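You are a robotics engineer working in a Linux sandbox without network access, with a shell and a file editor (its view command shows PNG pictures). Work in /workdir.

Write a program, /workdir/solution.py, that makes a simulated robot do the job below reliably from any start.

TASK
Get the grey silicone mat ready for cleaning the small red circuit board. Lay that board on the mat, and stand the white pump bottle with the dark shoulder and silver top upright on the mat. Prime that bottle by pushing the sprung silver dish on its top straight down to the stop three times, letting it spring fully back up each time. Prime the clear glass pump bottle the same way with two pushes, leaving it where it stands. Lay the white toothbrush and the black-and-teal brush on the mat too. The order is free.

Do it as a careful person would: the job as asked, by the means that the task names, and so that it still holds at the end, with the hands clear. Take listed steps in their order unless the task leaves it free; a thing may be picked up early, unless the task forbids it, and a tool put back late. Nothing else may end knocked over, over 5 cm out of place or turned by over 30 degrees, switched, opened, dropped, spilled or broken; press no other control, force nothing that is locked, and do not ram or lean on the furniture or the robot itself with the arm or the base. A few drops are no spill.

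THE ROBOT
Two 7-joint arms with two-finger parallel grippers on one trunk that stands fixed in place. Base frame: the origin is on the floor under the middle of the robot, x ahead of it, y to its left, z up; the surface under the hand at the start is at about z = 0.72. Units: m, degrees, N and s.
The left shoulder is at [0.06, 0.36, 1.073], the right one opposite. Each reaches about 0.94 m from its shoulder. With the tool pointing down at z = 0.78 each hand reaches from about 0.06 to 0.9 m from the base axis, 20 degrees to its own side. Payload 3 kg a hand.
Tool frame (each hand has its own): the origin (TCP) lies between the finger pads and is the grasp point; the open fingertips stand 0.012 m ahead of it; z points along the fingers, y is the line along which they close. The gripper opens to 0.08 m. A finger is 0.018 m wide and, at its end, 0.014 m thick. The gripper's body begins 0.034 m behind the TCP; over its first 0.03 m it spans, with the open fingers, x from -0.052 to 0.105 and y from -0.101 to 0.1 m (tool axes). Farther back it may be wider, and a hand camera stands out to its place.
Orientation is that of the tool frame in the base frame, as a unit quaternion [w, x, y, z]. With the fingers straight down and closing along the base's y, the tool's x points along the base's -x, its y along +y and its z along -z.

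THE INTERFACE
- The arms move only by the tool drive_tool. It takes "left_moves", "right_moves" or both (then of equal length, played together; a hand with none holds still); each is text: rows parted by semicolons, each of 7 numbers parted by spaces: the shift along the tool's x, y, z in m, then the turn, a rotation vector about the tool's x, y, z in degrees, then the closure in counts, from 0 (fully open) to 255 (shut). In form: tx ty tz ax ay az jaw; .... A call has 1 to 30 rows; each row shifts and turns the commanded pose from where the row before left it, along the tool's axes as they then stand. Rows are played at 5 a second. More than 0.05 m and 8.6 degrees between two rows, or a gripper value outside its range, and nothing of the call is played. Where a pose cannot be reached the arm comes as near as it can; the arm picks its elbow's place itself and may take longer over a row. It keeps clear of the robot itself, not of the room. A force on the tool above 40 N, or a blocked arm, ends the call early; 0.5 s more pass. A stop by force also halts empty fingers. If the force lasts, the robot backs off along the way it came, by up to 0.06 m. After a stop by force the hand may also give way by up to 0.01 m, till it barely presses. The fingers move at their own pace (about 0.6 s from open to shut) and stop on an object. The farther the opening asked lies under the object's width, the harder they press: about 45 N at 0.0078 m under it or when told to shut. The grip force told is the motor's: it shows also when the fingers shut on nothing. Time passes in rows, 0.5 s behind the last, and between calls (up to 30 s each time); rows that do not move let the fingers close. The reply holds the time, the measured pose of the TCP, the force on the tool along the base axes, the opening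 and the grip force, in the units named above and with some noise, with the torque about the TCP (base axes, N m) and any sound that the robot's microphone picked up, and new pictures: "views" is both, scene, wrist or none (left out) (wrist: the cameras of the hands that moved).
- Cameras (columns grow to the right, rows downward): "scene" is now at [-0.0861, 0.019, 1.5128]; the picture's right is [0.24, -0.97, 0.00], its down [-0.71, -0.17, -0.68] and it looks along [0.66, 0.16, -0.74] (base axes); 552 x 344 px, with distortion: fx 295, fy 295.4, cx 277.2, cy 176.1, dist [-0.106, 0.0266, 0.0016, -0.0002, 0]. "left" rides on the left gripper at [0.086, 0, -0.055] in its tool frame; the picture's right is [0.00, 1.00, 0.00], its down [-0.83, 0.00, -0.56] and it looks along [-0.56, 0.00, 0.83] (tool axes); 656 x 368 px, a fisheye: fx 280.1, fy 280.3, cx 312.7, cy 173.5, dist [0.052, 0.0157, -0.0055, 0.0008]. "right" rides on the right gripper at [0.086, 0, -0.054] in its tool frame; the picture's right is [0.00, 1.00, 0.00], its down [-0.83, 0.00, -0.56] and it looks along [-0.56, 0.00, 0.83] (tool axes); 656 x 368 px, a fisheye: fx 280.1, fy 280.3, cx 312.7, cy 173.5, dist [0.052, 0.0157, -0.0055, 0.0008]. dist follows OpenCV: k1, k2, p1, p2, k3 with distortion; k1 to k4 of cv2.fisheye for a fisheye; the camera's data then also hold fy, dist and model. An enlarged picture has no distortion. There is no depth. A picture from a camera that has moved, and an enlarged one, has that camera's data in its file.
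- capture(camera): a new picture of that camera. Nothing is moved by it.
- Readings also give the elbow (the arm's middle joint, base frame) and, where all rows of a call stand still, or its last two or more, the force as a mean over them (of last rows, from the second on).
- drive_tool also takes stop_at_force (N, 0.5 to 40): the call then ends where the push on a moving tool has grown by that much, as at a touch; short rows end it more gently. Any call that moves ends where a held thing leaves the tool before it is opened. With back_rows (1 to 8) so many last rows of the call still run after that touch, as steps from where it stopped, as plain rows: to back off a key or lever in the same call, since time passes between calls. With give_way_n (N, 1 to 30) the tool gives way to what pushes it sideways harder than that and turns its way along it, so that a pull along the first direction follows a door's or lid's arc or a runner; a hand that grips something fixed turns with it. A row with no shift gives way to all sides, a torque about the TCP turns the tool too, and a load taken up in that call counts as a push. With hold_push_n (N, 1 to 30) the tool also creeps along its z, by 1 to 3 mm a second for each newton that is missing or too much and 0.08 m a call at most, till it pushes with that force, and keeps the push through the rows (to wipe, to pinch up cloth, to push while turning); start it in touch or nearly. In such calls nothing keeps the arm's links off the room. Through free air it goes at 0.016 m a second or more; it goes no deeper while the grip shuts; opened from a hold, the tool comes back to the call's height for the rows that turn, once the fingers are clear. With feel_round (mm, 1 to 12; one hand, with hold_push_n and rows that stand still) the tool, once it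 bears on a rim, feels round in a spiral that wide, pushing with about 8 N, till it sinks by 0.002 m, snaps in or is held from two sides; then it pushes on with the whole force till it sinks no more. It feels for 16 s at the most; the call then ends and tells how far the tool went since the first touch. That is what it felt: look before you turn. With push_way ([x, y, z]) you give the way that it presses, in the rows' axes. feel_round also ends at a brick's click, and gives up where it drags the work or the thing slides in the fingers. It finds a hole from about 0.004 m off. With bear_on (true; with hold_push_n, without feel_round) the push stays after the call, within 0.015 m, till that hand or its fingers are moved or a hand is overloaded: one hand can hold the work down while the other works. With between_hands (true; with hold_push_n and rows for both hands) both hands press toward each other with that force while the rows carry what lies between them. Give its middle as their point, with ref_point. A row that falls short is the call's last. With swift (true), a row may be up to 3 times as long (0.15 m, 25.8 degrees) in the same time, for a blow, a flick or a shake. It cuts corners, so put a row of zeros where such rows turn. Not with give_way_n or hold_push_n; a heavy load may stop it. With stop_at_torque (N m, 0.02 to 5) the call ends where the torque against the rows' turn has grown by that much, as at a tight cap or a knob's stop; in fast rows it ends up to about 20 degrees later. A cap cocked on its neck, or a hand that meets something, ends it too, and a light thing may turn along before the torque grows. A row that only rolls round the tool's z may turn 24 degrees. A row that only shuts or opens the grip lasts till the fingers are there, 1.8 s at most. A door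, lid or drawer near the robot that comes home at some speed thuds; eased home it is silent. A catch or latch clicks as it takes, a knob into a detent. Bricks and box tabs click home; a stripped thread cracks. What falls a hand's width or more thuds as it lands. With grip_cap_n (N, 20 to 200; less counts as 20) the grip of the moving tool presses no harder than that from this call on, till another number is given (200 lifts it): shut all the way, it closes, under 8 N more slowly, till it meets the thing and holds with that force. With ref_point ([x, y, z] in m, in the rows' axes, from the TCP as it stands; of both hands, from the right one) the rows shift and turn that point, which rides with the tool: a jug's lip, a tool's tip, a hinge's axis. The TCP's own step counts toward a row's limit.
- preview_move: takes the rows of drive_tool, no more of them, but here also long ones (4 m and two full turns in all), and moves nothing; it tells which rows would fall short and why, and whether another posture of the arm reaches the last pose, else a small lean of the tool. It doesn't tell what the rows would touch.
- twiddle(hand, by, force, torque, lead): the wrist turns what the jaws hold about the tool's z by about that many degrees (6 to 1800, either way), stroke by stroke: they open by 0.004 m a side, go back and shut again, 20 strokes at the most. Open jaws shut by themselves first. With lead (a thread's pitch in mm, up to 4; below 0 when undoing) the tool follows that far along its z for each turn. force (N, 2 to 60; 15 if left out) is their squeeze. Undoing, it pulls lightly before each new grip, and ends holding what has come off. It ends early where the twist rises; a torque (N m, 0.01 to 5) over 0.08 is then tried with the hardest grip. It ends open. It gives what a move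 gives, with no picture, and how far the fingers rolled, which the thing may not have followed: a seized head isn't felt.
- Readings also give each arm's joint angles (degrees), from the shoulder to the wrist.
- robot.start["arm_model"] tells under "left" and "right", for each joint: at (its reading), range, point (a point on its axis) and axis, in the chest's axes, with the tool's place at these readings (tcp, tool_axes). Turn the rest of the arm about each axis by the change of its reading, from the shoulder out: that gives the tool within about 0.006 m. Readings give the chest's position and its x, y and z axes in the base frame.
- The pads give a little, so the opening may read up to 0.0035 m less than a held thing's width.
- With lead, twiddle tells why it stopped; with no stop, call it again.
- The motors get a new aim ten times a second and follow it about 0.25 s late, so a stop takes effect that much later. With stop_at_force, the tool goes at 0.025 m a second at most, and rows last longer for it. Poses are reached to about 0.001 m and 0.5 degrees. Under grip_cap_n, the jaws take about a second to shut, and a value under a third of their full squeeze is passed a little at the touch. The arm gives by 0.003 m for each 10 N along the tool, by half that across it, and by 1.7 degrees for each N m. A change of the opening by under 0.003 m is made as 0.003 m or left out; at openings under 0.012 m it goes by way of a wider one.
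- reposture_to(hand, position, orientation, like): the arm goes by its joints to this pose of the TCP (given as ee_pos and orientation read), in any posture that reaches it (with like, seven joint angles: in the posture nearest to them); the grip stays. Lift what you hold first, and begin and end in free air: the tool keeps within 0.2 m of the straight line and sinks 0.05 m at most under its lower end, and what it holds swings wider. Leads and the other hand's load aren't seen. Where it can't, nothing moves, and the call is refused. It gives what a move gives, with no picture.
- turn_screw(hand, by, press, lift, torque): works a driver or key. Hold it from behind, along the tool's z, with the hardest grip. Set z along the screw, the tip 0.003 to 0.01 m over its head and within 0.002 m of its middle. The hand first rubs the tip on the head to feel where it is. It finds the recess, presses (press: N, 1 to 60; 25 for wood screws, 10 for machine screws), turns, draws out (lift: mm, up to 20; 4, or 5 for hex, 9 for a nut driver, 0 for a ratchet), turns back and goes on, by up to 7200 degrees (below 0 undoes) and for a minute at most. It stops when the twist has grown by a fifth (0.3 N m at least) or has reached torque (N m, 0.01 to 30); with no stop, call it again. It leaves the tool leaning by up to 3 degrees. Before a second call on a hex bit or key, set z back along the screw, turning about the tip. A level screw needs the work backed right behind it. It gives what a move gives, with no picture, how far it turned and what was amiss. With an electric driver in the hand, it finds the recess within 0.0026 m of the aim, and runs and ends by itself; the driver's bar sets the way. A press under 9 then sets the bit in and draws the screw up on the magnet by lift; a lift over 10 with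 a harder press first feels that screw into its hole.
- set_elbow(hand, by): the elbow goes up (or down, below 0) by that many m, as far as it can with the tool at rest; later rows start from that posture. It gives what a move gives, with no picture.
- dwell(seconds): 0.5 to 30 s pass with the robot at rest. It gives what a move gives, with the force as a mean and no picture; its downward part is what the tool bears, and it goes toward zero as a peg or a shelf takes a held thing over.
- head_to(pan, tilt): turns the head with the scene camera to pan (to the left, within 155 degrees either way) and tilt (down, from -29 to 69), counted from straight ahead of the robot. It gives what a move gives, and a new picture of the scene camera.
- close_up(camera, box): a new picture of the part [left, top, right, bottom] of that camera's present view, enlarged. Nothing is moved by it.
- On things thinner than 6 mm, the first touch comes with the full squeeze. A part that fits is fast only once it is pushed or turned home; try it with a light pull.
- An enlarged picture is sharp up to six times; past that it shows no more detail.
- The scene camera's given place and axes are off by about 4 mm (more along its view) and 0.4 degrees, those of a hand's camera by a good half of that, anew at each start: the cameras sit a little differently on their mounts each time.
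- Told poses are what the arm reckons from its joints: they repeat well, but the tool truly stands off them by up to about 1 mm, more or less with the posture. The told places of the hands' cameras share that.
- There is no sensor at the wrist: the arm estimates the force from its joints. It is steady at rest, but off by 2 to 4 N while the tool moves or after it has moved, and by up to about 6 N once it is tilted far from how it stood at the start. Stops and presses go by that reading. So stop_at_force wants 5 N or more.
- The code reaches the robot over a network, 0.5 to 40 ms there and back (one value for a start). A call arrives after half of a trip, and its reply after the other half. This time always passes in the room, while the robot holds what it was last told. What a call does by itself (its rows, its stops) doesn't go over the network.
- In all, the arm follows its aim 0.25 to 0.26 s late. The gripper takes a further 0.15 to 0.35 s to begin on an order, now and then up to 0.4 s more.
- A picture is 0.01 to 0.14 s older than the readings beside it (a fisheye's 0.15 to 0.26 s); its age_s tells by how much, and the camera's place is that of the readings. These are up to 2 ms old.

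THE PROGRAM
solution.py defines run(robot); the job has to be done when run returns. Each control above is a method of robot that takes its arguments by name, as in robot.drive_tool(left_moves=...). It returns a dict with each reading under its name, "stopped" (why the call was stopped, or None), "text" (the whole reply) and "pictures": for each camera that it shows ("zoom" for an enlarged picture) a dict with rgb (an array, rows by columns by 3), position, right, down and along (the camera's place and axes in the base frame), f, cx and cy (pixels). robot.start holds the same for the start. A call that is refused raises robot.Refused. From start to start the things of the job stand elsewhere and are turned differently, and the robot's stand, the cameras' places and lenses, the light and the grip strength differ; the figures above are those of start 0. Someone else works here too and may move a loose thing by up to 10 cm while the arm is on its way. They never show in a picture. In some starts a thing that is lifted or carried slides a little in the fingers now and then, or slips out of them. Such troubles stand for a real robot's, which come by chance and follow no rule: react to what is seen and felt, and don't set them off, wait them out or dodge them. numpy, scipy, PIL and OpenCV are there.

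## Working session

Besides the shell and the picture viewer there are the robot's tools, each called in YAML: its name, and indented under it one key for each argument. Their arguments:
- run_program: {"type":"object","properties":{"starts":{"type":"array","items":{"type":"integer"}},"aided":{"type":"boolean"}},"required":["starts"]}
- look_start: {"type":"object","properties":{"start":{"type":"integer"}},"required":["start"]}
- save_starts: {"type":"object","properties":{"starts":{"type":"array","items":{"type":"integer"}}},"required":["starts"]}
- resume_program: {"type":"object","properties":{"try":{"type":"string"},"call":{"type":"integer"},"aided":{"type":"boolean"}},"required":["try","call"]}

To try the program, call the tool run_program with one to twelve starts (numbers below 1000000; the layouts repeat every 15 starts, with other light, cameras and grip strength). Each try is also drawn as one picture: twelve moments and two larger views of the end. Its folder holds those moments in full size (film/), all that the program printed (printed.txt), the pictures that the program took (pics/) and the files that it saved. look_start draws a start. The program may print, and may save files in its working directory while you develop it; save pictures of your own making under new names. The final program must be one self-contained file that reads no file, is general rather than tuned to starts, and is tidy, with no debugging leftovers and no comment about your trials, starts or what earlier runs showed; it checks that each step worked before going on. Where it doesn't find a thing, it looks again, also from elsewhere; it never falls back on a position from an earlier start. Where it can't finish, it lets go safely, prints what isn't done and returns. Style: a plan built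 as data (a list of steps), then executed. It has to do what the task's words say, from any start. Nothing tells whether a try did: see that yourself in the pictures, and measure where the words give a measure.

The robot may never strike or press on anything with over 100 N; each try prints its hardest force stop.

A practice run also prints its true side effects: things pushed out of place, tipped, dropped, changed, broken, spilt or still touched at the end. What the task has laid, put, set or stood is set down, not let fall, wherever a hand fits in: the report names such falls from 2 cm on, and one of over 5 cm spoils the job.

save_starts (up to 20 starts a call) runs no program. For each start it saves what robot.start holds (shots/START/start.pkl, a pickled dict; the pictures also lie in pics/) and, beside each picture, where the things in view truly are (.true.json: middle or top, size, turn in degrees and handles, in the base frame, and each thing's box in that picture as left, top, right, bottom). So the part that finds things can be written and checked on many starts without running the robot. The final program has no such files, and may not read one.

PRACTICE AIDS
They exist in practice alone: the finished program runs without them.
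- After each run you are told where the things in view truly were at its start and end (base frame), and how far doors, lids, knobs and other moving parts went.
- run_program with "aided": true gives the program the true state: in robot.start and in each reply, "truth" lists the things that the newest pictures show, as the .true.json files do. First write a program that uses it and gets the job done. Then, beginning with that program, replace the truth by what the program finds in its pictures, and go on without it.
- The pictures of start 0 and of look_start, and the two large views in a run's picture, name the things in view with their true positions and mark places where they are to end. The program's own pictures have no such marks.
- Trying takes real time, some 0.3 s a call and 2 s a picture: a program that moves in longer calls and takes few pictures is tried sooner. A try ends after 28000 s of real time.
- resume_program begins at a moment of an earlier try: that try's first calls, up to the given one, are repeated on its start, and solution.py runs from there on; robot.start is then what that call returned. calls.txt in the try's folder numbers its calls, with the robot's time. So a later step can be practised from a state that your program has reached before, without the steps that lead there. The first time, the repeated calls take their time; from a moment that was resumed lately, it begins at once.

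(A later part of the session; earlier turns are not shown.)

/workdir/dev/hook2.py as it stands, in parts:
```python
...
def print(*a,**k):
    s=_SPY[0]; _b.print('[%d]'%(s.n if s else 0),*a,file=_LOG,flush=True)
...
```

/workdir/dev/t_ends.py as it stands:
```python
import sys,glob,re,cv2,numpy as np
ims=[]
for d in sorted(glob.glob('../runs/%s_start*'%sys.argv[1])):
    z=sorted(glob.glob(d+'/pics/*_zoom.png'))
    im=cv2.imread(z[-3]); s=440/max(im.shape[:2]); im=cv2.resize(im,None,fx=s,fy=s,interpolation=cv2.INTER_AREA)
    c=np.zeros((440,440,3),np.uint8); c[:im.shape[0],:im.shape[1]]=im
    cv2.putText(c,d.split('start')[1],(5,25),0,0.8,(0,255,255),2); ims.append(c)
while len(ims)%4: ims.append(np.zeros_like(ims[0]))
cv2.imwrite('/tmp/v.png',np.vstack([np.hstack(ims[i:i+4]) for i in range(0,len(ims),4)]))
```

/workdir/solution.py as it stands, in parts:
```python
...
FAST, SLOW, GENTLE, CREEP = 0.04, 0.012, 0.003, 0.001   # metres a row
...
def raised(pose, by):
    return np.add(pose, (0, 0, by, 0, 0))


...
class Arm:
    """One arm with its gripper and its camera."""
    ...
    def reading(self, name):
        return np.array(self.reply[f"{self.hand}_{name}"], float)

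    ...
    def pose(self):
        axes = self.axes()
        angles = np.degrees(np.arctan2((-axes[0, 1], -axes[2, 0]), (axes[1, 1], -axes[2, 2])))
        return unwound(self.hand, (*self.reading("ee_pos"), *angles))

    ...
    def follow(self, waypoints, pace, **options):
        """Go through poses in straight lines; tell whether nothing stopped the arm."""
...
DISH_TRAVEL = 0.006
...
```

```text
truly, at the start (base frame, m): charger board middle [0.279, -0.107, 0.728], turned -101.0 degrees; silicone work mat middle [0.451, -0.526, 0.722], turned -90.0 degrees; alcohol pump bottle middle [0.502, -0.03, 0.766], turned -57.0 degrees; pump bottle dish middle [0.502, -0.03, 0.835], slid to -0.0 (shut 0.0, open 0.006); glass dispenser dish middle [0.585, -0.285, 0.841], slid to -0.0 (shut 0.0, open 0.006); cleaning toothbrush middle [0.361, 0.123, 0.727], turned 78.0 degrees; detail brush middle [0.292, 0.062, 0.727], turned -110.0 degrees; microscope head arm middle [0.473, -0.586, 0.951], turned to -0.0 degrees (shut -35.0, open 35.0); focus knob middle [0.438, -0.611, 0.993], turned to -0.3 degrees (shut -180.0, open 180.0); head lock knob middle [0.5, -0.617, 0.994], turned to 0.0 degrees (shut 0.0, open 180.0); microscope boom link middle [0.576, -0.537, 0.95], turned to -0.0 degrees (shut -18.0, open 4.0); ring light lead middle [0.391, -0.594, 0.902]; video microscope middle [0.321, -0.634, 1.011], slid to -0.0 (shut -0.02, open 0.02); video cable middle [0.412, -0.632, 1.161]; zoom ring middle [0.313, -0.629, 0.943], turned to 0.0 degrees (shut 0.0, open 120.0); camera power lead middle [0.36, -0.677, 1.089]
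truly, at the end (base frame, m): charger board middle [0.382, -0.308, 0.731], turned -90.0 degrees; silicone work mat middle [0.451, -0.526, 0.722], turned -90.0 degrees; alcohol pump bottle middle [0.46, -0.275, 0.77], turned -58.0 degrees; pump bottle dish middle [0.46, -0.275, 0.838], slid to -0.0 (shut 0.0, open 0.006); glass dispenser dish middle [0.585, -0.284, 0.841], slid to -0.0 (shut 0.0, open 0.006); cleaning toothbrush middle [0.29, -0.307, 0.73], turned 90.0 degrees; detail brush middle [0.429, -0.226, 0.73], turned 179.0 degrees; video cable middle [0.412, -0.632, 1.161]; camera power lead middle [0.36, -0.677, 1.089]; video microscope middle [0.321, -0.634, 1.011], slid to -0.0 (shut -0.02, open 0.02); focus knob middle [0.438, -0.611, 0.993], turned to -0.3 degrees (shut -180.0, open 180.0); head lock knob middle [0.5, -0.617, 0.994], turned to 0.0 degrees (shut 0.0, open 180.0); microscope head arm middle [0.473, -0.586, 0.951], turned to -0.0 degrees (shut -35.0, open 35.0)
truly, parts that move: pump bottle dish slides from 0 (shut) to 6 (open) mm: -0 at the start, -0 to 6 on the way, -0 at the end; glass dispenser dish slides from 0 (shut) to 6 (open) mm: -0 at the start, -0 to 6 on the way, -0 at the end; microscope head arm turns from -35 (shut) to 35 (open) degrees: -0 at the start, -0 to -0 on the way, -0 at the end; focus knob turns from -180 (shut) to 180 (open) degrees: -0.3 at the start, -0.3 to -0.3 on the way, -0.3 at the end; head lock knob turns from 0 (shut) to 180 (open) degrees: 0 at the start, 0 to 0 on the way, 0 at the end; microscope boom link turns from -18 (shut) to 4 (open) degrees: -0 at the start, -0 to -0 on the way, -0 at the end; video microscope slides from -20 (shut) to 20 (open) mm: -0 at the start, -0 to -0 on the way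, -0 at the end; zoom ring turns from 0 (shut) to 120 (open) degrees: 0 at the start, 0 to 0 on the way, 0 at the end
Now: push the dish of the glass pump bottle 2 time(s) with the right hand.
Now: put the red circuit board at (0.38, -0.30) with the left hand.
Now: put the white toothbrush at (0.29, -0.30) with the left hand.
Now: put the black-and-teal brush at (0.43, -0.22) with the right hand.
Now: put the white pump bottle at (0.46, -0.28) with the left hand.
Now: push the dish of the white pump bottle 3 time(s) with the left hand.
The mat is ready.

start 300: the program ran to its end; ended at 347 s after 143 calls; force stops 0; side effects: none; picture: runs/021_start300/film.png
truly, at the start (base frame, m): charger board middle [0.622, 0.072, 0.728], turned 85.0 degrees; silicone work mat middle [0.701, -0.376, 0.722], turned -90.0 degrees; alcohol pump bottle middle [0.749, 0.141, 0.766], turned -47.0 degrees; pump bottle dish middle [0.749, 0.141, 0.835], slid to -0.0 (shut 0.0, open 0.006); glass dispenser dish middle [0.835, -0.135, 0.841], slid to -0.0 (shut 0.0, open 0.006); cleaning toothbrush middle [0.552, 0.415, 0.727], turned 76.0 degrees; detail brush middle [0.738, 0.293, 0.727], turned 128.0 degrees; video cable middle [0.661, -0.482, 1.161]; focus knob middle [0.688, -0.461, 0.993], turned to -0.3 degrees (shut -180.0, open 180.0); microscope head arm middle [0.723, -0.436, 0.951], turned to -0.0 degrees (shut -35.0, open 35.0); video microscope middle [0.571, -0.484, 1.011], slid to -0.0 (shut -0.02, open 0.02); head lock knob middle [0.75, -0.467, 0.994], turned to 0.0 degrees (shut 0.0, open 180.0); microscope boom link middle [0.825, -0.387, 0.95], turned to -0.0 degrees (shut -18.0, open 4.0); camera power lead middle [0.609, -0.527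, 1.089]; ring light lead middle [0.641, -0.444, 0.902]; zoom ring middle [0.563, -0.479, 0.943], turned to 0.0 degrees (shut 0.0, open 120.0)
truly, at the end (base frame, m): charger board middle [0.641, -0.178, 0.731], turned 45.0 degrees; silicone work mat middle [0.701, -0.376, 0.722], turned -90.0 degrees; alcohol pump bottle middle [0.582, -0.133, 0.77], turned -47.0 degrees; pump bottle dish middle [0.582, -0.133, 0.838], slid to -0.0 (shut 0.0, open 0.006); glass dispenser dish middle [0.835, -0.135, 0.841], slid to -0.0 (shut 0.0, open 0.006); cleaning toothbrush middle [0.612, -0.085, 0.73], turned -16.0 degrees; detail brush middle [0.532, -0.172, 0.73], turned 90.0 degrees; video cable middle [0.661, -0.482, 1.161]; camera power lead middle [0.609, -0.527, 1.089]; video microscope middle [0.571, -0.484, 1.011], slid to -0.0 (shut -0.02, open 0.02)
truly, parts that move: pump bottle dish slides from 0 (shut) to 6 (open) mm: -0 at the start, -0 to 6 on the way, -0 at the end; glass dispenser dish slides from 0 (shut) to 6 (open) mm: -0 at the start, -0 to 6 on the way, -0 at the end; focus knob turns from -180 (shut) to 180 (open) degrees: -0.3 at the start, -0.3 to -0.3 on the way, -0.3 at the end; microscope head arm turns from -35 (shut) to 35 (open) degrees: -0 at the start, -0 to -0 on the way, -0 at the end; video microscope slides from -20 (shut) to 20 (open) mm: -0 at the start, -0 to -0 on the way, -0 at the end; head lock knob turns from 0 (shut) to 180 (open) degrees: 0 at the start, 0 to 0 on the way, 0 at the end; microscope boom link turns from -18 (shut) to 4 (open) degrees: -0 at the start, -0 to -0 on the way, -0 at the end; zoom ring turns from 0 (shut) to 120 (open) degrees: 0 at the start, 0 to 0 on the way, 0 at the end
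Now: push the dish of the glass pump bottle 2 time(s) with the right hand.
Now: put the red circuit board at (0.64, -0.18) with the right hand.
Now: put the black-and-teal brush at (0.53, -0.17) with the left hand.
Now: put the white toothbrush at (0.61, -0.08) with the left hand.
Now: put the white pump bottle at (0.58, -0.13) with the left hand.
Now: push the dish of the white pump bottle 3 time(s) with the right hand.
The mat is ready.

start 301: the program ran to its end; ended at 380 s after 160 calls; force stops 0; side effects: none; picture: runs/021_start301/film.png
truly, at the start (base frame, m): charger board middle [0.559, 0.011, 0.728], turned -8.0 degrees; silicone work mat middle [0.651, -0.426, 0.722], turned -90.0 degrees; alcohol pump bottle middle [0.748, 0.104, 0.766], turned -127.0 degrees; pump bottle dish middle [0.748, 0.104, 0.835], slid to -0.0 (shut 0.0, open 0.006); glass dispenser dish middle [0.785, -0.185, 0.841], slid to -0.0 (shut 0.0, open 0.006); cleaning toothbrush middle [0.638, 0.123, 0.727], turned 85.0 degrees; detail brush middle [0.629, 0.284, 0.727], turned 147.0 degrees; focus knob middle [0.638, -0.511, 0.993], turned to -0.3 degrees (shut -180.0, open 180.0); video microscope middle [0.521, -0.534, 1.011], slid to -0.0 (shut -0.02, open 0.02); microscope head arm middle [0.673, -0.486, 0.951], turned to -0.0 degrees (shut -35.0, open 35.0); ring light lead middle [0.591, -0.494, 0.902]; zoom ring middle [0.513, -0.529, 0.943], turned to 0.0 degrees (shut 0.0, open 120.0); video cable middle [0.612, -0.532, 1.161]; head lock knob middle [0.7, -0.517, 0.994], turned to 0.0 degrees (shut 0.0, open 180.0); camera power lead middle [0.56, -0.577, 1.089]; microscope boom link middle [0.776, -0.437, 0.95], turned to -0.0 degrees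 (shut -18.0, open 4.0)
truly, at the end (base frame, m): charger board middle [0.6, -0.212, 0.731], turned 0.0 degrees; silicone work mat middle [0.651, -0.426, 0.722], turned -90.0 degrees; alcohol pump bottle middle [0.625, -0.126, 0.77], turned -128.0 degrees; pump bottle dish middle [0.625, -0.126, 0.838], slid to -0.0 (shut 0.0, open 0.006); glass dispenser dish middle [0.785, -0.185, 0.841], slid to -0.0 (shut 0.0, open 0.006); cleaning toothbrush middle [0.49, -0.315, 0.73], turned 75.0 degrees; detail brush middle [0.486, -0.188, 0.73], turned 90.0 degrees; video cable middle [0.612, -0.532, 1.161]; camera power lead middle [0.56, -0.577, 1.089]; video microscope middle [0.521, -0.534, 1.011], slid to -0.0 (shut -0.02, open 0.02); zoom ring middle [0.513, -0.529, 0.943], turned to 0.0 degrees (shut 0.0, open 120.0)
truly, parts that move: pump bottle dish slides from 0 (shut) to 6 (open) mm: -0 at the start, -0 to 6 on the way, -0 at the end; glass dispenser dish slides from 0 (shut) to 6 (open) mm: -0 at the start, -0 to 6 on the way, -0 at the end; focus knob turns from -180 (shut) to 180 (open) degrees: -0.3 at the start, -0.3 to -0.3 on the way, -0.3 at the end; video microscope slides from -20 (shut) to 20 (open) mm: -0 at the start, -0 to -0 on the way, -0 at the end; microscope head arm turns from -35 (shut) to 35 (open) degrees: -0 at the start, -0 to -0 on the way, -0 at the end; zoom ring turns from 0 (shut) to 120 (open) degrees: 0 at the start, 0 to 0 on the way, 0 at the end; head lock knob turns from 0 (shut) to 180 (open) degrees: 0 at the start, 0 to 0 on the way, 0 at the end; microscope boom link turns from -18 (shut) to 4 (open) degrees: -0 at the start, -0 to -0 on the way, -0 at the end
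Now: push the dish of the glass pump bottle 2 time(s) with the right hand.
Now: put the red circuit board at (0.59, -0.21) with the right hand.
Now: put the black-and-teal brush at (0.49, -0.19) with the left hand.
Now: put the white pump bottle at (0.63, -0.13) with the left hand.
Now: put the white toothbrush at (0.50, -0.28) with the right hand.
Planning anew: the fingers didn't close on the white toothbrush.
Now: put the white toothbrush at (0.49, -0.32) with the right hand.
Now: push the dish of the white pump bottle 3 time(s) with the left hand.
The mat is ready.

start 302: the program ran to its end; ended at 566 s after 241 calls; force stops 0; side effects: none; picture: runs/021_start302/film.png
truly, at the start (base frame, m): charger board middle [0.471, -0.075, 0.728], turned 166.0 degrees; silicone work mat middle [0.601, -0.476, 0.722], turned -90.0 degrees; alcohol pump bottle middle [0.709, 0.028, 0.766], turned 16.0 degrees; pump bottle dish middle [0.709, 0.028, 0.835], slid to -0.0 (shut 0.0, open 0.006); glass dispenser dish middle [0.735, -0.235, 0.841], slid to -0.0 (shut 0.0, open 0.006); cleaning toothbrush middle [0.434, 0.219, 0.727], turned 107.0 degrees; detail brush middle [0.556, 0.067, 0.727], turned -143.0 degrees; focus knob middle [0.588, -0.561, 0.993], turned to -0.3 degrees (shut -180.0, open 180.0); microscope head arm middle [0.623, -0.536, 0.951], turned to -0.0 degrees (shut -35.0, open 35.0); microscope boom link middle [0.726, -0.487, 0.95], turned to -0.0 degrees (shut -18.0, open 4.0); video cable middle [0.562, -0.582, 1.161]; head lock knob middle [0.65, -0.567, 0.994], turned to 0.0 degrees (shut 0.0, open 180.0); microscope boom middle [0.811, -0.322, 0.92], turned to 0.0 degrees (shut -4.0, open 18.0); video microscope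 middle [0.471, -0.584, 1.011], slid to -0.0 (shut -0.02, open 0.02); ring light lead middle [0.541, -0.544, 0.902]; camera power lead middle [0.51, -0.627, 1.089]
truly, at the end (base frame, m): charger board middle [0.573, -0.199, 0.731], turned -179.0 degrees; silicone work mat middle [0.601, -0.476, 0.722], turned -90.0 degrees; alcohol pump bottle middle [0.485, -0.243, 0.77], turned 16.0 degrees; pump bottle dish middle [0.485, -0.243, 0.838], slid to -0.0 (shut 0.0, open 0.006); glass dispenser dish middle [0.735, -0.234, 0.841], slid to -0.0 (shut 0.0, open 0.006); cleaning toothbrush middle [0.429, -0.26, 0.73], turned 89.0 degrees; detail brush middle [0.528, -0.292, 0.73], turned 179.0 degrees; video cable middle [0.562, -0.582, 1.161]; camera power lead middle [0.51, -0.627, 1.089]; video microscope middle [0.471, -0.584, 1.011], slid to -0.0 (shut -0.02, open 0.02); focus knob middle [0.588, -0.561, 0.993], turned to -0.3 degrees (shut -180.0, open 180.0); zoom ring middle [0.463, -0.579, 0.943], turned to 0.0 degrees (shut 0.0, open 120.0)
truly, parts that move: pump bottle dish slides from 0 (shut) to 6 (open) mm: -0 at the start, -0 to 6 on the way, -0 at the end; glass dispenser dish slides from 0 (shut) to 6 (open) mm: -0 at the start, -0 to 6 on the way, -0 at the end; focus knob turns from -180 (shut) to 180 (open) degrees: -0.3 at the start, -0.3 to -0.3 on the way, -0.3 at the end; microscope head arm turns from -35 (shut) to 35 (open) degrees: -0 at the start, -0 to -0 on the way, -0 at the end; microscope boom link turns from -18 (shut) to 4 (open) degrees: -0 at the start, -0 to -0 on the way, -0 at the end; head lock knob turns from 0 (shut) to 180 (open) degrees: 0 at the start, 0 to 0 on the way, 0 at the end; microscope boom turns from -4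 (shut) to 18 (open) degrees: 0 at the start, 0 to 0 on the way, 0 at the end; video microscope slides from -20 (shut) to 20 (open) mm: -0 at the start, -0 to -0 on the way, -0 at the end
Now: push the dish of the glass pump bottle 2 time(s) with the right hand.
Now: put the white toothbrush at (0.43, -0.26) with the left hand.
Now: put the black-and-teal brush at (0.53, -0.29) with the right hand.
Now: put the white pump bottle at (0.49, -0.23) with the left hand.
Planning anew: the way of the white pump bottle is out of reach.
Now: put the red circuit board at (0.58, -0.21) with the right hand.
Planning anew: the fingers didn't get down beside the red circuit board.
Now: put the red circuit board at (0.58, -0.18) with the left hand.
Planning anew: the way of the red circuit board is out of reach.
Now: put the red circuit board at (0.58, -0.20) with the left hand.
Planning anew: the way of the red circuit board is out of reach.
Now: put the red circuit board at (0.57, -0.20) with the right hand.
Planning anew: the red circuit board has slipped out of the fingers.
Now: put the red circuit board at (0.58, -0.20) with the right hand.
Planning anew: the fingers didn't close on the red circuit board.
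Now: put the red circuit board at (0.58, -0.20) with the right hand.
Now: put the white pump bottle at (0.49, -0.24) with the left hand.
Planning anew: the way of the white pump bottle is out of reach.
Now: put the white pump bottle at (0.49, -0.24) with the right hand.
Now: push the dish of the white pump bottle 3 time(s) with the right hand.
The mat is ready.

start 303: the program ran to its end; ended at 375 s after 158 calls; force stops 0; side effects: none; picture: runs/021_start303/film.png
truly, at the start (base frame, m): charger board middle [0.375, 0.025, 0.728], turned -34.0 degrees; silicone work mat middle [0.551, -0.526, 0.722], turned -90.0 degrees; alcohol pump bottle middle [0.624, 0.049, 0.766], turned 179.0 degrees; pump bottle dish middle [0.624, 0.049, 0.835], slid to -0.0 (shut 0.0, open 0.006); glass dispenser dish middle [0.685, -0.285, 0.841], slid to -0.0 (shut 0.0, open 0.006); cleaning toothbrush middle [0.457, 0.292, 0.727], turned 73.0 degrees; detail brush middle [0.587, 0.154, 0.727], turned -21.0 degrees; air hose middle [0.852, 0.149, 0.986]; microscope head arm middle [0.573, -0.586, 0.951], turned to -0.0 degrees (shut -35.0, open 35.0); focus knob middle [0.538, -0.611, 0.993], turned to -0.3 degrees (shut -180.0, open 180.0); ring light lead middle [0.491, -0.594, 0.902]; video microscope middle [0.421, -0.634, 1.011], slid to -0.0 (shut -0.02, open 0.02); head lock knob middle [0.6, -0.617, 0.994], turned to 0.0 degrees (shut 0.0, open 180.0); glass dispenser pump cap middle [0.685, -0.285, 0.817], turned -110.0 degrees; zoom ring middle [0.413, -0.629, 0.943], turned to 0.0 degrees (shut 0.0, open 120.0); microscope boom middle [0.761, -0.372, 0.92], turned to 0.0 degrees (shut -4.0, open 18.0)
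truly, at the end (base frame, m): charger board middle [0.422, -0.283, 0.731], turned -31.0 degrees; silicone work mat middle [0.551, -0.526, 0.722], turned -90.0 degrees; alcohol pump bottle middle [0.553, -0.286, 0.77], turned 178.0 degrees; pump bottle dish middle [0.553, -0.286, 0.838], slid to -0.0 (shut 0.0, open 0.006); glass dispenser dish middle [0.685, -0.284, 0.841], slid to -0.0 (shut 0.0, open 0.006); cleaning toothbrush middle [0.49, -0.215, 0.73], turned -1.0 degrees; detail brush middle [0.372, -0.37, 0.73], turned -90.0 degrees; video cable middle [0.512, -0.632, 1.161]; camera power lead middle [0.46, -0.677, 1.089]; video microscope middle [0.421, -0.634, 1.011], slid to -0.0 (shut -0.02, open 0.02); focus knob middle [0.538, -0.611, 0.993], turned to -0.3 degrees (shut -180.0, open 180.0)
truly, parts that move: pump bottle dish slides from 0 (shut) to 6 (open) mm: -0 at the start, -0 to 6 on the way, -0 at the end; glass dispenser dish slides from 0 (shut) to 6 (open) mm: -0 at the start, -0 to 6 on the way, -0 at the end; microscope head arm turns from -35 (shut) to 35 (open) degrees: -0 at the start, -0 to -0 on the way, -0 at the end; focus knob turns from -180 (shut) to 180 (open) degrees: -0.3 at the start, -0.3 to -0.3 on the way, -0.3 at the end; video microscope slides from -20 (shut) to 20 (open) mm: -0 at the start, -0 to -0 on the way, -0 at the end; head lock knob turns from 0 (shut) to 180 (open) degrees: 0 at the start, 0 to 0 on the way, 0 at the end; zoom ring turns from 0 (shut) to 120 (open) degrees: 0 at the start, 0 to 0 on the way, 0 at the end; microscope boom turns from -4 (shut) to 18 (open) degrees: 0 at the start, 0 to 0 on the way, 0 at the end
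Now: push the dish of the glass pump bottle 2 time(s) with the right hand.
Now: put the red circuit board at (0.42, -0.28) with the left hand.
Now: put the white toothbrush at (0.49, -0.21) with the right hand.
Now: put the white pump bottle at (0.55, -0.29) with the right hand.
Now: put the black-and-teal brush at (0.37, -0.38) with the left hand.
Planning anew: the fingers didn't close on the black-and-teal brush.
Now: put the black-and-teal brush at (0.37, -0.37) with the left hand.
Now: push the dish of the white pump bottle 3 time(s) with the right hand.
The mat is ready.

start 304: the program ran to its end; ended at 338 s after 141 calls; force stops 0; side effects: none; picture: runs/021_start304/film.png
truly, at the start (base frame, m): charger board middle [0.579, 0.048, 0.728], turned -173.0 degrees; silicone work mat middle [0.701, -0.476, 0.722], turned -90.0 degrees; alcohol pump bottle middle [0.79, 0.086, 0.766], turned -80.0 degrees; pump bottle dish middle [0.79, 0.086, 0.835], slid to -0.0 (shut 0.0, open 0.006); glass dispenser dish middle [0.835, -0.235, 0.841], slid to -0.0 (shut 0.0, open 0.006); cleaning toothbrush middle [0.562, 0.208, 0.727], turned -100.0 degrees; detail brush middle [0.666, 0.275, 0.727], turned 20.0 degrees; video microscope middle [0.571, -0.584, 1.011], slid to -0.0 (shut -0.02, open 0.02); zoom ring middle [0.563, -0.579, 0.943], turned to 0.0 degrees (shut 0.0, open 120.0); camera power lead middle [0.61, -0.627, 1.089]; focus knob middle [0.688, -0.561, 0.993], turned to -0.3 degrees (shut -180.0, open 180.0); pump bottle pump cap middle [0.79, 0.086, 0.811], turned -80.0 degrees; ring light lead middle [0.641, -0.544, 0.902]; microscope head arm middle [0.723, -0.536, 0.951], turned to -0.0 degrees (shut -35.0,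 open 35.0); ring light knob middle [0.533, -0.609, 0.867], turned to 180.0 degrees (shut 0.0, open 270.0); air hose middle [1.002, 0.199, 0.986]
truly, at the end (base frame, m): charger board middle [0.643, -0.268, 0.731], turned -165.0 degrees; silicone work mat middle [0.701, -0.476, 0.722], turned -90.0 degrees; alcohol pump bottle middle [0.551, -0.226, 0.77], turned -81.0 degrees; pump bottle dish middle [0.551, -0.226, 0.838], slid to -0.0 (shut 0.0, open 0.006); glass dispenser dish middle [0.835, -0.235, 0.841], slid to -0.0 (shut 0.0, open 0.006); cleaning toothbrush middle [0.536, -0.37, 0.73], turned -90.0 degrees; detail brush middle [0.592, -0.168, 0.73], turned -1.0 degrees; video cable middle [0.662, -0.582, 1.161]; camera power lead middle [0.61, -0.627, 1.089]; video microscope middle [0.571, -0.584, 1.011], slid to -0.0 (shut -0.02, open 0.02)
truly, parts that move: pump bottle dish slides from 0 (shut) to 6 (open) mm: -0 at the start, -0 to 6 on the way, -0 at the end; glass dispenser dish slides from 0 (shut) to 6 (open) mm: -0 at the start, -0 to 6 on the way, -0 at the end; video microscope slides from -20 (shut) to 20 (open) mm: -0 at the start, -0 to -0 on the way, -0 at the end; zoom ring turns from 0 (shut) to 120 (open) degrees: 0 at the start, 0 to 0 on the way, 0 at the end; focus knob turns from -180 (shut) to 180 (open) degrees: -0.3 at the start, -0.3 to -0.3 on the way, -0.3 at the end; microscope head arm turns from -35 (shut) to 35 (open) degrees: -0 at the start, -0 to -0 on the way, -0 at the end; ring light knob turns from 0 (shut) to 270 (open) degrees: 180 at the start, 180 to 180 on the way, 180 at the end; microscope boom turns from -4 (shut) to 18 (open) degrees: 0 at the start, 0 to 0 on the way, 0 at the end
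Now: push the dish of the glass pump bottle 2 time(s) with the right hand.
Now: put the red circuit board at (0.65, -0.27) with the right hand.
Now: put the white toothbrush at (0.54, -0.37) with the right hand.
Now: put the black-and-teal brush at (0.60, -0.17) with the left hand.
Now: put the white pump bottle at (0.56, -0.23) with the left hand.
Now: push the dish of the white pump bottle 3 time(s) with the right hand.
The mat is ready.

start 305: the program ran to its end; ended at 433 s after 176 calls; force stops 0; side effects: none; picture: runs/021_start305/film.png
truly, at the start (base frame, m): charger board middle [0.514, -0.08, 0.728], turned 95.0 degrees; silicone work mat middle [0.601, -0.476, 0.722], turned -90.0 degrees; alcohol pump bottle middle [0.696, 0.111, 0.766], turned -81.0 degrees; pump bottle dish middle [0.696, 0.111, 0.835], slid to -0.0 (shut 0.0, open 0.006); glass dispenser dish middle [0.735, -0.235, 0.841], slid to -0.0 (shut 0.0, open 0.006); cleaning toothbrush middle [0.413, 0.254, 0.727], turned -105.0 degrees; detail brush middle [0.554, 0.263, 0.727], turned 151.0 degrees; pump bottle pump cap middle [0.696, 0.111, 0.811], turned -81.0 degrees; glass dispenser pump cap middle [0.735, -0.235, 0.817], turned -110.0 degrees; microscope head arm middle [0.623, -0.536, 0.951], turned to -0.0 degrees (shut -35.0, open 35.0); focus knob middle [0.588, -0.561, 0.993], turned to -0.3 degrees (shut -180.0, open 180.0); microscope boom middle [0.811, -0.322, 0.92], turned to 0.0 degrees (shut -4.0, open 18.0); microscope boom link middle [0.726, -0.487, 0.95], turned to -0.0 degrees (shut -18.0, open 4.0); ring light lead middle [0.541, -0.544, 0.902]; solder wire middle [0.6, -0.287, 0.725]; video microscope middle [0.471, -0.584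, 1.011], slid to -0.0 (shut -0.02, open 0.02)
truly, at the end (base frame, m): charger board middle [0.592, -0.192, 0.731], turned 61.0 degrees; silicone work mat middle [0.601, -0.476, 0.722], turned -90.0 degrees; alcohol pump bottle middle [0.522, -0.293, 0.77], turned -82.0 degrees; pump bottle dish middle [0.522, -0.293, 0.838], slid to -0.0 (shut 0.0, open 0.006); glass dispenser dish middle [0.735, -0.235, 0.841], slid to -0.0 (shut 0.0, open 0.006); cleaning toothbrush middle [0.435, -0.242, 0.73], turned -92.0 degrees; detail brush middle [0.525, -0.228, 0.73], turned 150.0 degrees; video cable middle [0.562, -0.582, 1.161]; camera power lead middle [0.51, -0.627, 1.089]; video microscope middle [0.471, -0.584, 1.011], slid to -0.0 (shut -0.02, open 0.02); focus knob middle [0.588, -0.561, 0.993], turned to -0.3 degrees (shut -180.0, open 180.0); zoom ring middle [0.463, -0.579, 0.943], turned to 0.0 degrees (shut 0.0, open 120.0)
truly, parts that move: pump bottle dish slides from 0 (shut) to 6 (open) mm: -0 at the start, -0 to 6 on the way, -0 at the end; glass dispenser dish slides from 0 (shut) to 6 (open) mm: -0 at the start, -0 to 6 on the way, -0 at the end; microscope head arm turns from -35 (shut) to 35 (open) degrees: -0 at the start, -0 to -0 on the way, -0 at the end; focus knob turns from -180 (shut) to 180 (open) degrees: -0.3 at the start, -0.3 to -0.3 on the way, -0.3 at the end; microscope boom turns from -4 (shut) to 18 (open) degrees: 0 at the start, 0 to 0 on the way, 0 at the end; microscope boom link turns from -18 (shut) to 4 (open) degrees: -0 at the start, -0 to -0 on the way, -0 at the end; video microscope slides from -20 (shut) to 20 (open) mm: -0 at the start, -0 to -0 on the way, -0 at the end; zoom ring turns from 0 (shut) to 120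 (open) degrees: 0 at the start, 0 to 0 on the way, 0 at the end
Now: push the dish of the glass pump bottle 2 time(s) with the right hand.
Now: put the black-and-teal brush at (0.53, -0.23) with the left hand.
Now: put the white toothbrush at (0.44, -0.30) with the right hand.
Planning anew: the white toothbrush has slipped out of the fingers.
Now: put the red circuit board at (0.53, -0.30) with the right hand.
Planning anew: there is no room for the fingers beside the red circuit board.
Now: put the red circuit board at (0.55, -0.17) with the left hand.
Planning anew: there is no room for the fingers beside the red circuit board.
Now: put the red circuit board at (0.53, -0.30) with the right hand.
Planning anew: there is no room for the fingers beside the red circuit board.
Now: put the red circuit board at (0.55, -0.17) with the left hand.
Planning anew: there is no room for the fingers beside the red circuit board.
Now: put the red circuit board at (0.59, -0.19) with the right hand.
Now: put the white pump bottle at (0.52, -0.29) with the right hand.
Now: push the dish of the white pump bottle 3 time(s) with the right hand.
The mat is ready.

start 306: the program ran to its end; ended at 352 s after 144 calls; force stops 0; side effects: none; picture: runs/021_start306/film.png
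truly, at the start (base frame, m): charger board middle [0.581, 0.22, 0.728], turned 95.0 degrees; silicone work mat middle [0.751, -0.326, 0.722], turned -90.0 degrees; alcohol pump bottle middle [0.821, 0.272, 0.766], turned 0.0 degrees; pump bottle dish middle [0.821, 0.272, 0.835], slid to -0.0 (shut 0.0, open 0.006); glass dispenser dish middle [0.885, -0.085, 0.841], slid to -0.0 (shut 0.0, open 0.006); cleaning toothbrush middle [0.781, 0.397, 0.727], turned -10.0 degrees; detail brush middle [0.732, 0.192, 0.727], turned 99.0 degrees; focus knob middle [0.738, -0.411, 0.993], turned to -0.3 degrees (shut -180.0, open 180.0); microscope head arm middle [0.773, -0.386, 0.951], turned to -0.0 degrees (shut -35.0, open 35.0); video microscope middle [0.621, -0.434, 1.011], slid to -0.0 (shut -0.02, open 0.02); ring light lead middle [0.691, -0.394, 0.902]; microscope boom link middle [0.875, -0.337, 0.95], turned to -0.0 degrees (shut -18.0, open 4.0); head lock knob middle [0.8, -0.417, 0.994], turned to 0.0 degrees (shut 0.0, open 180.0); video cable middle [0.711, -0.432, 1.161]; zoom ring middle [0.613, -0.429, 0.943], turned to 0.0 degrees (shut 0.0, open 120.0); camera power lead middle [0.659, -0.477, 1.089]
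truly, at the end (base frame, m): charger board middle [0.66, -0.07, 0.731], turned 120.0 degrees; silicone work mat middle [0.751, -0.326, 0.722], turned -90.0 degrees; alcohol pump bottle middle [0.739, -0.033, 0.77], turned 0.0 degrees; pump bottle dish middle [0.739, -0.033, 0.838], slid to -0.0 (shut 0.0, open 0.006); glass dispenser dish middle [0.885, -0.085, 0.841], slid to -0.0 (shut 0.0, open 0.006); cleaning toothbrush middle [0.618, -0.087, 0.73], turned -60.0 degrees; detail brush middle [0.581, -0.14, 0.73], turned 90.0 degrees; video cable middle [0.711, -0.432, 1.161]; camera power lead middle [0.659, -0.477, 1.089]; video microscope middle [0.621, -0.434, 1.011], slid to -0.0 (shut -0.02, open 0.02)
truly, parts that move: pump bottle dish slides from 0 (shut) to 6 (open) mm: -0 at the start, -0 to 6 on the way, -0 at the end; glass dispenser dish slides from 0 (shut) to 6 (open) mm: -0 at the start, -0 to 6 on the way, -0 at the end; focus knob turns from -180 (shut) to 180 (open) degrees: -0.3 at the start, -0.3 to -0.3 on the way, -0.3 at the end; microscope head arm turns from -35 (shut) to 35 (open) degrees: -0 at the start, -0 to -0 on the way, -0 at the end; video microscope slides from -20 (shut) to 20 (open) mm: -0 at the start, -0 to -0 on the way, -0 at the end; microscope boom link turns from -18 (shut) to 4 (open) degrees: -0 at the start, -0 to -0 on the way, -0 at the end; head lock knob turns from 0 (shut) to 180 (open) degrees: 0 at the start, 0 to 0 on the way, 0 at the end; zoom ring turns from 0 (shut) to 120 (open) degrees: 0 at the start, 0 to 0 on the way, 0 at the end
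Now: push the dish of the glass pump bottle 2 time(s) with the right hand.
Now: put the red circuit board at (0.66, -0.07) with the left hand.
Now: put the black-and-teal brush at (0.58, -0.14) with the left hand.
Now: put the white pump bottle at (0.74, -0.03) with the left hand.
Now: put the white toothbrush at (0.62, -0.09) with the left hand.
Now: push the dish of the white pump bottle 3 time(s) with the right hand.
The mat is ready.

start 307: the program ran to its end; ended at 409 s after 172 calls; force stops 0; side effects: none; picture: runs/021_start307/film.png
truly, at the start (base frame, m): charger board middle [0.495, -0.003, 0.728], turned 48.0 degrees; silicone work mat middle [0.651, -0.426, 0.722], turned -90.0 degrees; alcohol pump bottle middle [0.739, 0.148, 0.766], turned 147.0 degrees; pump bottle dish middle [0.739, 0.148, 0.835], slid to -0.0 (shut 0.0, open 0.006); glass dispenser dish middle [0.785, -0.185, 0.841], slid to -0.0 (shut 0.0, open 0.006); cleaning toothbrush middle [0.664, 0.321, 0.727], turned -176.0 degrees; detail brush middle [0.478, 0.262, 0.727], turned -59.0 degrees; focus knob middle [0.638, -0.511, 0.993], turned to -0.3 degrees (shut -180.0, open 180.0); microscope head arm middle [0.673, -0.486, 0.951], turned to -0.0 degrees (shut -35.0, open 35.0); head lock knob middle [0.7, -0.517, 0.994], turned to 0.0 degrees (shut 0.0, open 180.0); video microscope middle [0.521, -0.534, 1.011], slid to -0.0 (shut -0.02, open 0.02); video cable middle [0.611, -0.532, 1.161]; microscope boom link middle [0.775, -0.437, 0.95], turned to -0.0 degrees (shut -18.0, open 4.0); ring light lead middle [0.59, -0.494, 0.902]; pump bottle pump cap middle [0.739, 0.148, 0.811], turned 147.0 degrees; zoom ring middle [0.513, -0.529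, 0.943], turned to 0.0 degrees (shut 0.0, open 120.0)
truly, at the end (base frame, m): charger board middle [0.63, -0.151, 0.731], turned 163.0 degrees; silicone work mat middle [0.651, -0.426, 0.722], turned -90.0 degrees; alcohol pump bottle middle [0.53, -0.218, 0.77], turned 146.0 degrees; pump bottle dish middle [0.53, -0.218, 0.838], slid to -0.0 (shut 0.0, open 0.006); glass dispenser dish middle [0.785, -0.185, 0.841], slid to -0.0 (shut 0.0, open 0.006); cleaning toothbrush middle [0.578, -0.187, 0.73], turned 152.0 degrees; detail brush middle [0.48, -0.236, 0.73], turned -90.0 degrees; video cable middle [0.611, -0.532, 1.161]; camera power lead middle [0.559, -0.577, 1.089]; video microscope middle [0.521, -0.534, 1.011], slid to -0.0 (shut -0.02, open 0.02)
truly, parts that move: pump bottle dish slides from 0 (shut) to 6 (open) mm: -0 at the start, -0 to 6 on the way, -0 at the end; glass dispenser dish slides from 0 (shut) to 6 (open) mm: -0 at the start, -0 to 6 on the way, -0 at the end; focus knob turns from -180 (shut) to 180 (open) degrees: -0.3 at the start, -0.3 to -0.3 on the way, -0.3 at the end; microscope head arm turns from -35 (shut) to 35 (open) degrees: -0 at the start, -0 to -0 on the way, -0 at the end; head lock knob turns from 0 (shut) to 180 (open) degrees: 0 at the start, 0 to 0 on the way, 0 at the end; video microscope slides from -20 (shut) to 20 (open) mm: -0 at the start, -0 to -0 on the way, -0 at the end; microscope boom link turns from -18 (shut) to 4 (open) degrees: -0 at the start, -0 to -0 on the way, -0 at the end; zoom ring turns from 0 (shut) to 120 (open) degrees: 0 at the start, 0 to 0 on the way, 0 at the end
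Now: push the dish of the glass pump bottle 2 time(s) with the right hand.
Now: put the red circuit board at (0.59, -0.23) with the right hand.
Planning anew: the fingers didn't close on the red circuit board.
Now: put the black-and-teal brush at (0.48, -0.24) with the left hand.
Now: put the white toothbrush at (0.58, -0.19) with the left hand.
Now: put the white pump bottle at (0.53, -0.22) with the left hand.
Now: put the red circuit board at (0.62, -0.13) with the left hand.
Planning anew: the fingers didn't get down beside the red circuit board.
Now: put the red circuit board at (0.63, -0.15) with the right hand.
Now: push the dish of the white pump bottle 3 time(s) with the right hand.
The mat is ready.
```

```bash
cd /workdir; cp solution.py dev/solution_run021.py.txt; tail -32 runs/021_start324/calls.txt; ls runs/021_start324/pics | tail -24; echo; tail -32 runs/021_start309/calls.txt | head -16; cd dev; python3 t_ends.py 021
```

```text
112 279.3 s close_up
113 287.2 s drive_tool
114 287.2 s capture
115 287.3 s close_up
116 287.4 s preview_move
117 289.0 s drive_tool
118 293.0 s drive_tool
119 295.8 s drive_tool
120 297.3 s drive_tool
121 298.5 s drive_tool
122 304.8 s drive_tool
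123 304.9 s capture
124 304.9 s close_up
125 305.1 s preview_move
126 309.0 s drive_tool
127 311.7 s drive_tool
128 313.2 s drive_tool
129 314.4 s drive_tool
130 320.8 s drive_tool
131 320.8 s capture
132 320.9 s close_up
133 321.0 s preview_move
134 325.0 s drive_tool
135 327.6 s drive_tool
136 329.2 s drive_tool
137 330.3 s drive_tool
138 336.7 s drive_tool
139 336.7 s capture
140 336.8 s close_up
141 336.8 s close_up
142 336.9 s close_up
143 344.8 s drive_tool
137_zoom.json
137_zoom.png
138_zoom.json
138_zoom.png
140_right.json
140_right.png
141_zoom.json
141_zoom.png
150_right.json
150_right.png
151_zoom.json
151_zoom.png
159_right.json
159_right.png
160_zoom.json
160_zoom.png
168_right.json
168_right.png
169_zoom.json
169_zoom.png
170_zoom.json
170_zoom.png
171_zoom.json
171_zoom.png

121 297.9 s close_up
122 306.8 s drive_tool
123 306.8 s capture
124 306.8 s close_up
125 306.9 s preview_move
126 307.8 s drive_tool
127 311.8 s drive_tool
128 314.1 s drive_tool
129 315.8 s drive_tool
130 316.9 s drive_tool
131 323.3 s drive_tool
132 323.3 s capture
133 323.3 s close_up
134 323.4 s preview_move
135 327.4 s drive_tool
136 329.7 s drive_tool
```

View /tmp/v.png

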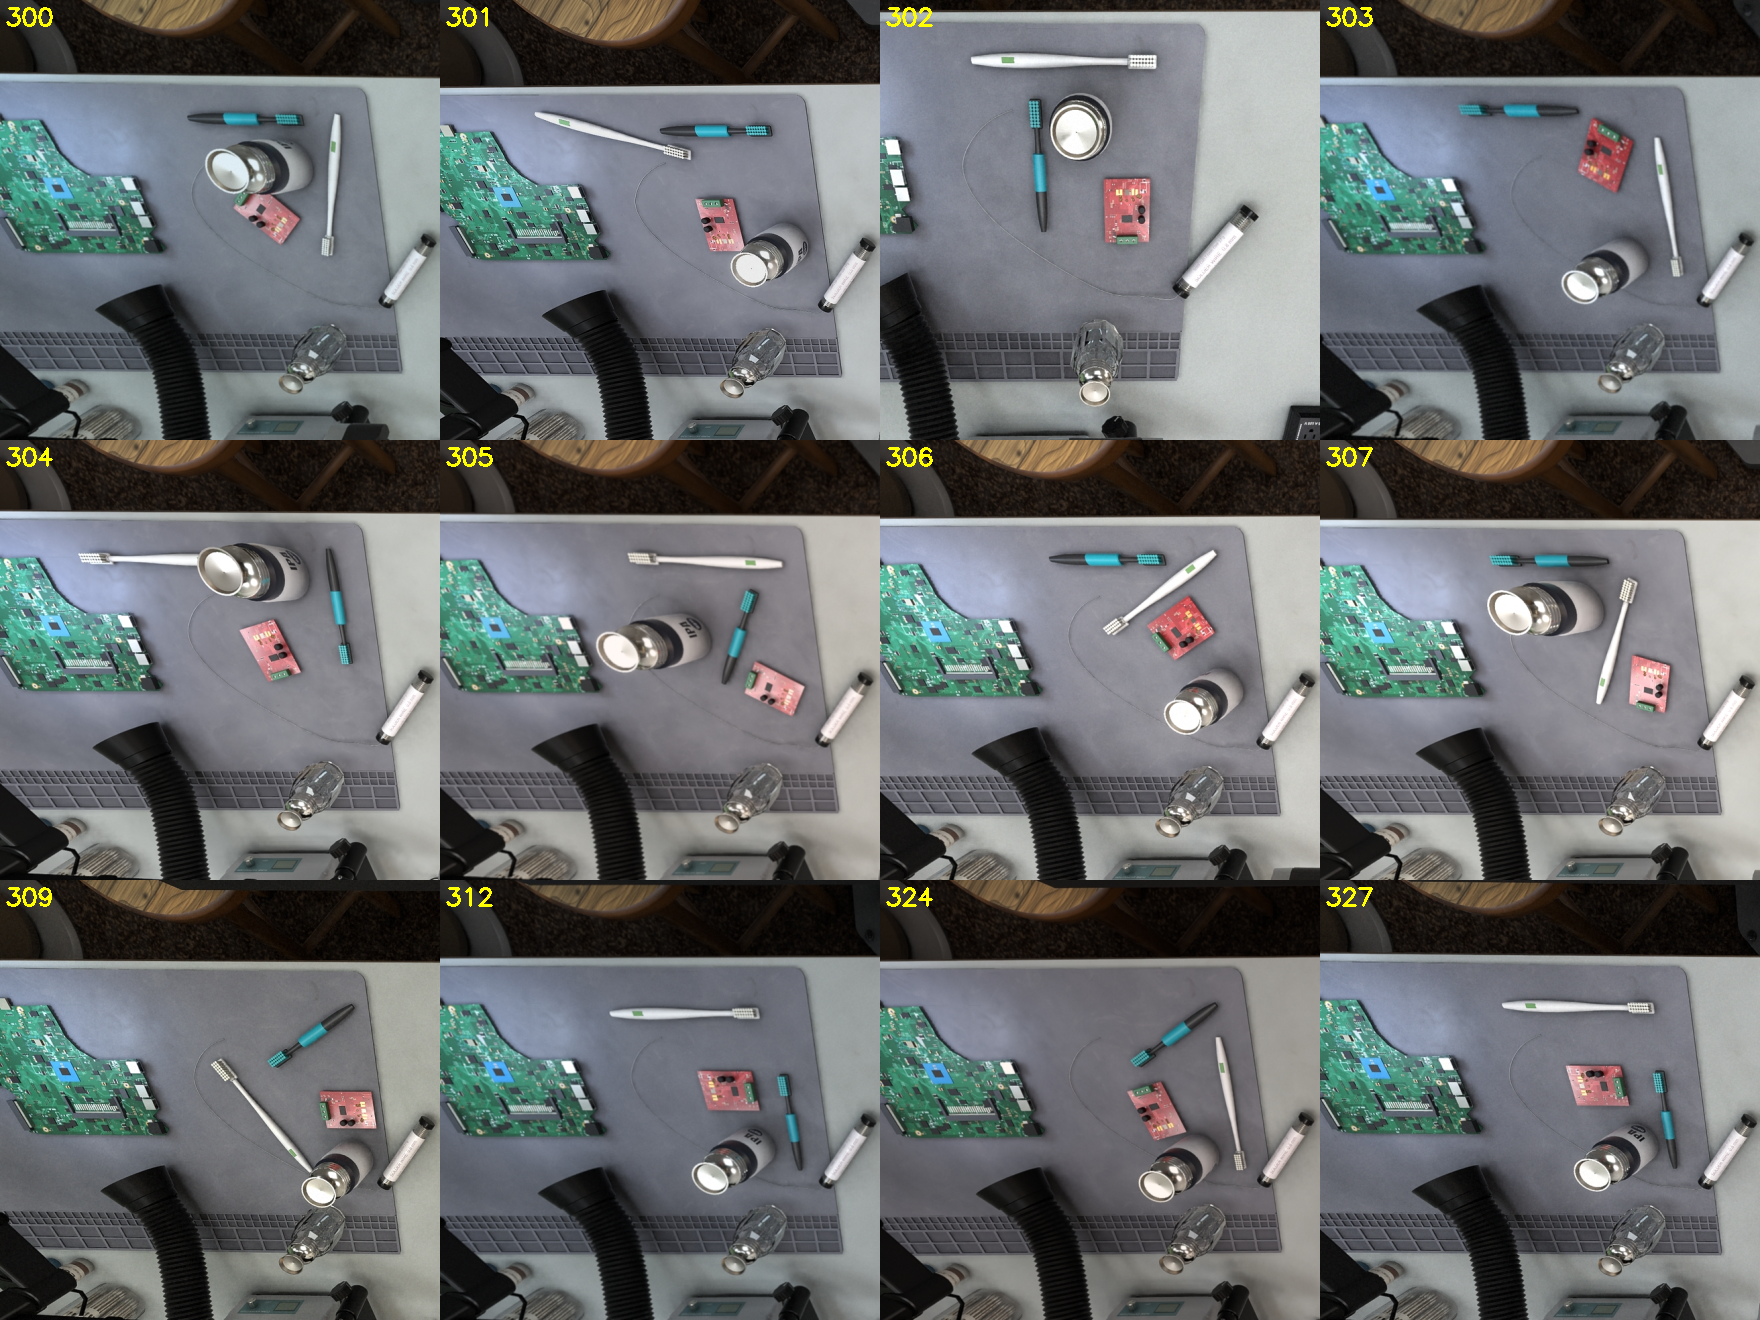

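```bash
cd /workdir; cat dev/solution_run021.py.txt > solution.py; cat >> solution.py <<'E'


def run(robot):
    arm = Arm(robot, "right"); arm.jaw = 255
    top = arm.pose(); touch = raised(top, -0.012)
    def dish():
        r = robot.capture(camera="right")
        return [(t.get("now"), t["centre"]) for t in r.get("truth", []) if t["name"] == "pump bottle dish"]
    print("pose", top.round(4), "F", arm.reading("contact_force"), dish())
    free = arm.follow([raised(touch, -DISH_TRAVEL - 0.007)], GENTLE, stop_at_force=25)
    print("as the program does:", free, arm.reply["stopped"], "depth", round(1000 * (touch[2] - arm.pose()[2]), 1), "F", arm.reading("contact_force"), dish())
    print(arm.reply["text"][:500])
    arm.follow([raised(touch, 0.012)], GENTLE * 2)
    for d in (0, 2, 4, 6, 8, 10, 12, 13, 14):
        arm.follow([raised(touch, -d / 1000)], GENTLE)
        print(d, "depth", round(1000 * (touch[2] - arm.pose()[2]), 1), "F", arm.reading("contact_force"), dish())
        if arm.reading("contact_force")[2] > 28: break
    arm.follow([raised(touch, 0.03)], GENTLE * 2)
E
python3 -c "import ast;ast.parse(open('/workdir/solution.py').read())"
```

```text
(no output)
```

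resume_program:
  try: "021_start324"
  call: 118
  aided: true

```text
start 324: the program ran to its end; ended at 305 s after 17 calls; force stops 0; side effects: none; picture: runs/022_start324/film.png
truly, at the start (base frame, m): charger board middle [0.381, 0.03, 0.728], turned 87.0 degrees; silicone work mat middle [0.451, -0.626, 0.722], turned -90.0 degrees; alcohol pump bottle middle [0.564, -0.124, 0.766], turned -164.0 degrees; pump bottle dish middle [0.564, -0.124, 0.835], slid to -0.0 (shut 0.0, open 0.006); glass dispenser dish middle [0.585, -0.385, 0.841], slid to -0.0 (shut 0.0, open 0.006); cleaning toothbrush middle [0.477, 0.039, 0.727], turned -64.0 degrees; detail brush middle [0.275, -0.042, 0.727], turned -80.0 degrees; focus knob middle [0.438, -0.711, 0.993], turned to -0.3 degrees (shut -180.0, open 180.0); microscope head arm middle [0.473, -0.686, 0.951], turned to -0.0 degrees (shut -35.0, open 35.0); ring light lead middle [0.391, -0.694, 0.902]; video microscope middle [0.321, -0.734, 1.011], slid to -0.0 (shut -0.02, open 0.02); microscope boom link middle [0.576, -0.637, 0.95], turned to -0.0 degrees (shut -18.0, open 4.0); head lock knob middle [0.5, -0.717, 0.994], turned to 0.0 degrees (shut 0.0, open 180.0); video cable middle [0.412, -0.732, 1.161]; zoom ring middle [0.313, -0.729, 0.943], turned to 0.0 degrees (shut 0.0, open 120.0); air hose middle [0.752, 0.049, 0.986]
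truly, at the end (base frame, m): charger board middle [0.415, -0.417, 0.731], turned 14.0 degrees; silicone work mat middle [0.451, -0.626, 0.722], turned -90.0 degrees; alcohol pump bottle middle [0.475, -0.374, 0.77], turned -163.0 degrees; pump bottle dish middle [0.475, -0.374, 0.838], slid to -0.0 (shut 0.0, open 0.006); glass dispenser dish middle [0.585, -0.385, 0.841], slid to -0.0 (shut 0.0, open 0.006); cleaning toothbrush middle [0.411, -0.316, 0.73], turned 0.0 degrees; detail brush middle [0.319, -0.369, 0.73], turned -61.0 degrees; pump bottle pump cap middle [0.475, -0.374, 0.814], turned -163.0 degrees; glass dispenser pump cap middle [0.585, -0.385, 0.817], turned -110.0 degrees; glass alcohol dispenser middle [0.585, -0.385, 0.771], turned -110.0 degrees; solder wire middle [0.45, -0.437, 0.725]; solder wire tube middle [0.471, -0.248, 0.733], turned 52.0 degrees; microscope boom middle [0.661, -0.472, 0.92], turned to 0.0 degrees (shut -4.0, open 18.0); elbow lock knob middle [0.687, -0.364, 0.782], turned to 0.0 degrees (shut 0.0, open 180.0); microscope elbow middle [0.715, -0.35, 0.822], turned to 0.0 degrees (shut -40.0, open 6.0); extractor hood middle [0.588, -0.596, 0.782], turned to -0.0 degrees (shut -10.0, open 40.0)
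truly, parts that move: pump bottle dish slides from 0 (shut) to 6 (open) mm: -0 at the start, -0 to 6 on the way, -0 at the end; glass dispenser dish slides from 0 (shut) to 6 (open) mm: -0 at the start, -0 to 6 on the way, -0 at the end; focus knob turns from -180 (shut) to 180 (open) degrees: -0.3 at the start, -0.3 to -0.3 on the way, -0.3 at the end; microscope head arm turns from -35 (shut) to 35 (open) degrees: -0 at the start, -0 to -0 on the way, -0 at the end; video microscope slides from -20 (shut) to 20 (open) mm: -0 at the start, -0 to -0 on the way, -0 at the end; microscope boom link turns from -18 (shut) to 4 (open) degrees: -0 at the start, -0 to -0 on the way, -0 at the end; head lock knob turns from 0 (shut) to 180 (open) degrees: 0 at the start, 0 to 0 on the way, 0 at the end; zoom ring turns from 0 (shut) to 120 (open) degrees: 0 at the start, 0 to 0 on the way, 0 at the end
pose [ 0.4774 -0.3749  0.8648  0.     -0.    ] F [ 0.  -0.1  0.9] [(-0.0, [0.475, -0.375, 0.838])]
as the program does: False stopped in row 9 (right hand): the force on the tool changed by as much as was asked; the commanded pose now lies on the row's line, as far along as the tool got depth 4.8 F [-1.8  0.8  4.2] [(0.0056, [0.476, -0.375, 0.832])]
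time_s: 295.7
left_ee_pos: [0.3624, 0.421, 1.3472]
left_orientation: [0.0, 0.002, 1.0, -0.004]
left_contact_force: [1.9, 2.4, -0.7]
left_ft_torque: [-0.09, 0.22, 0.08]
left_grip_width: 0.024
left_grasp_force: 0.0
left_joint angles: [73.3, -60.8, -32.6, 108.5, -33.6, 122.6, 35.9]
left_elbow: [0.0329, 0.6039, 1.288]
right_ee_pos: [0.4779, -0.3751, 0.848]
right_orientation: [-0.001, 0.0, 1.0, -0.002]
right_contact_force: [-1.8, 0.8, 4.2]
right_ft_torque: [-0.25, -0.12, -0.06]
right_grip_width: 0.0

0 depth -1.0 F [0.7 1.3 4.2] [(0.0, [0.475, -0.375, 0.838])]
2 depth 1.8 F [0.6 0.9 4.5] [(0.0027, [0.475, -0.375, 0.835])]
4 depth 4.5 F [-1.  -0.5  5.4] [(0.0053, [0.475, -0.375, 0.833])]
6 depth 4.9 F [-1.3 -2.   7.3] [(0.006, [0.475, -0.374, 0.832])]
8 depth 5.2 F [-1.8 -2.1 13.5] [(0.006, [0.475, -0.374, 0.832])]
10 depth 5.4 F [-4.7 -3.8 28.9] [(0.006, [0.476, -0.374, 0.832])]
```

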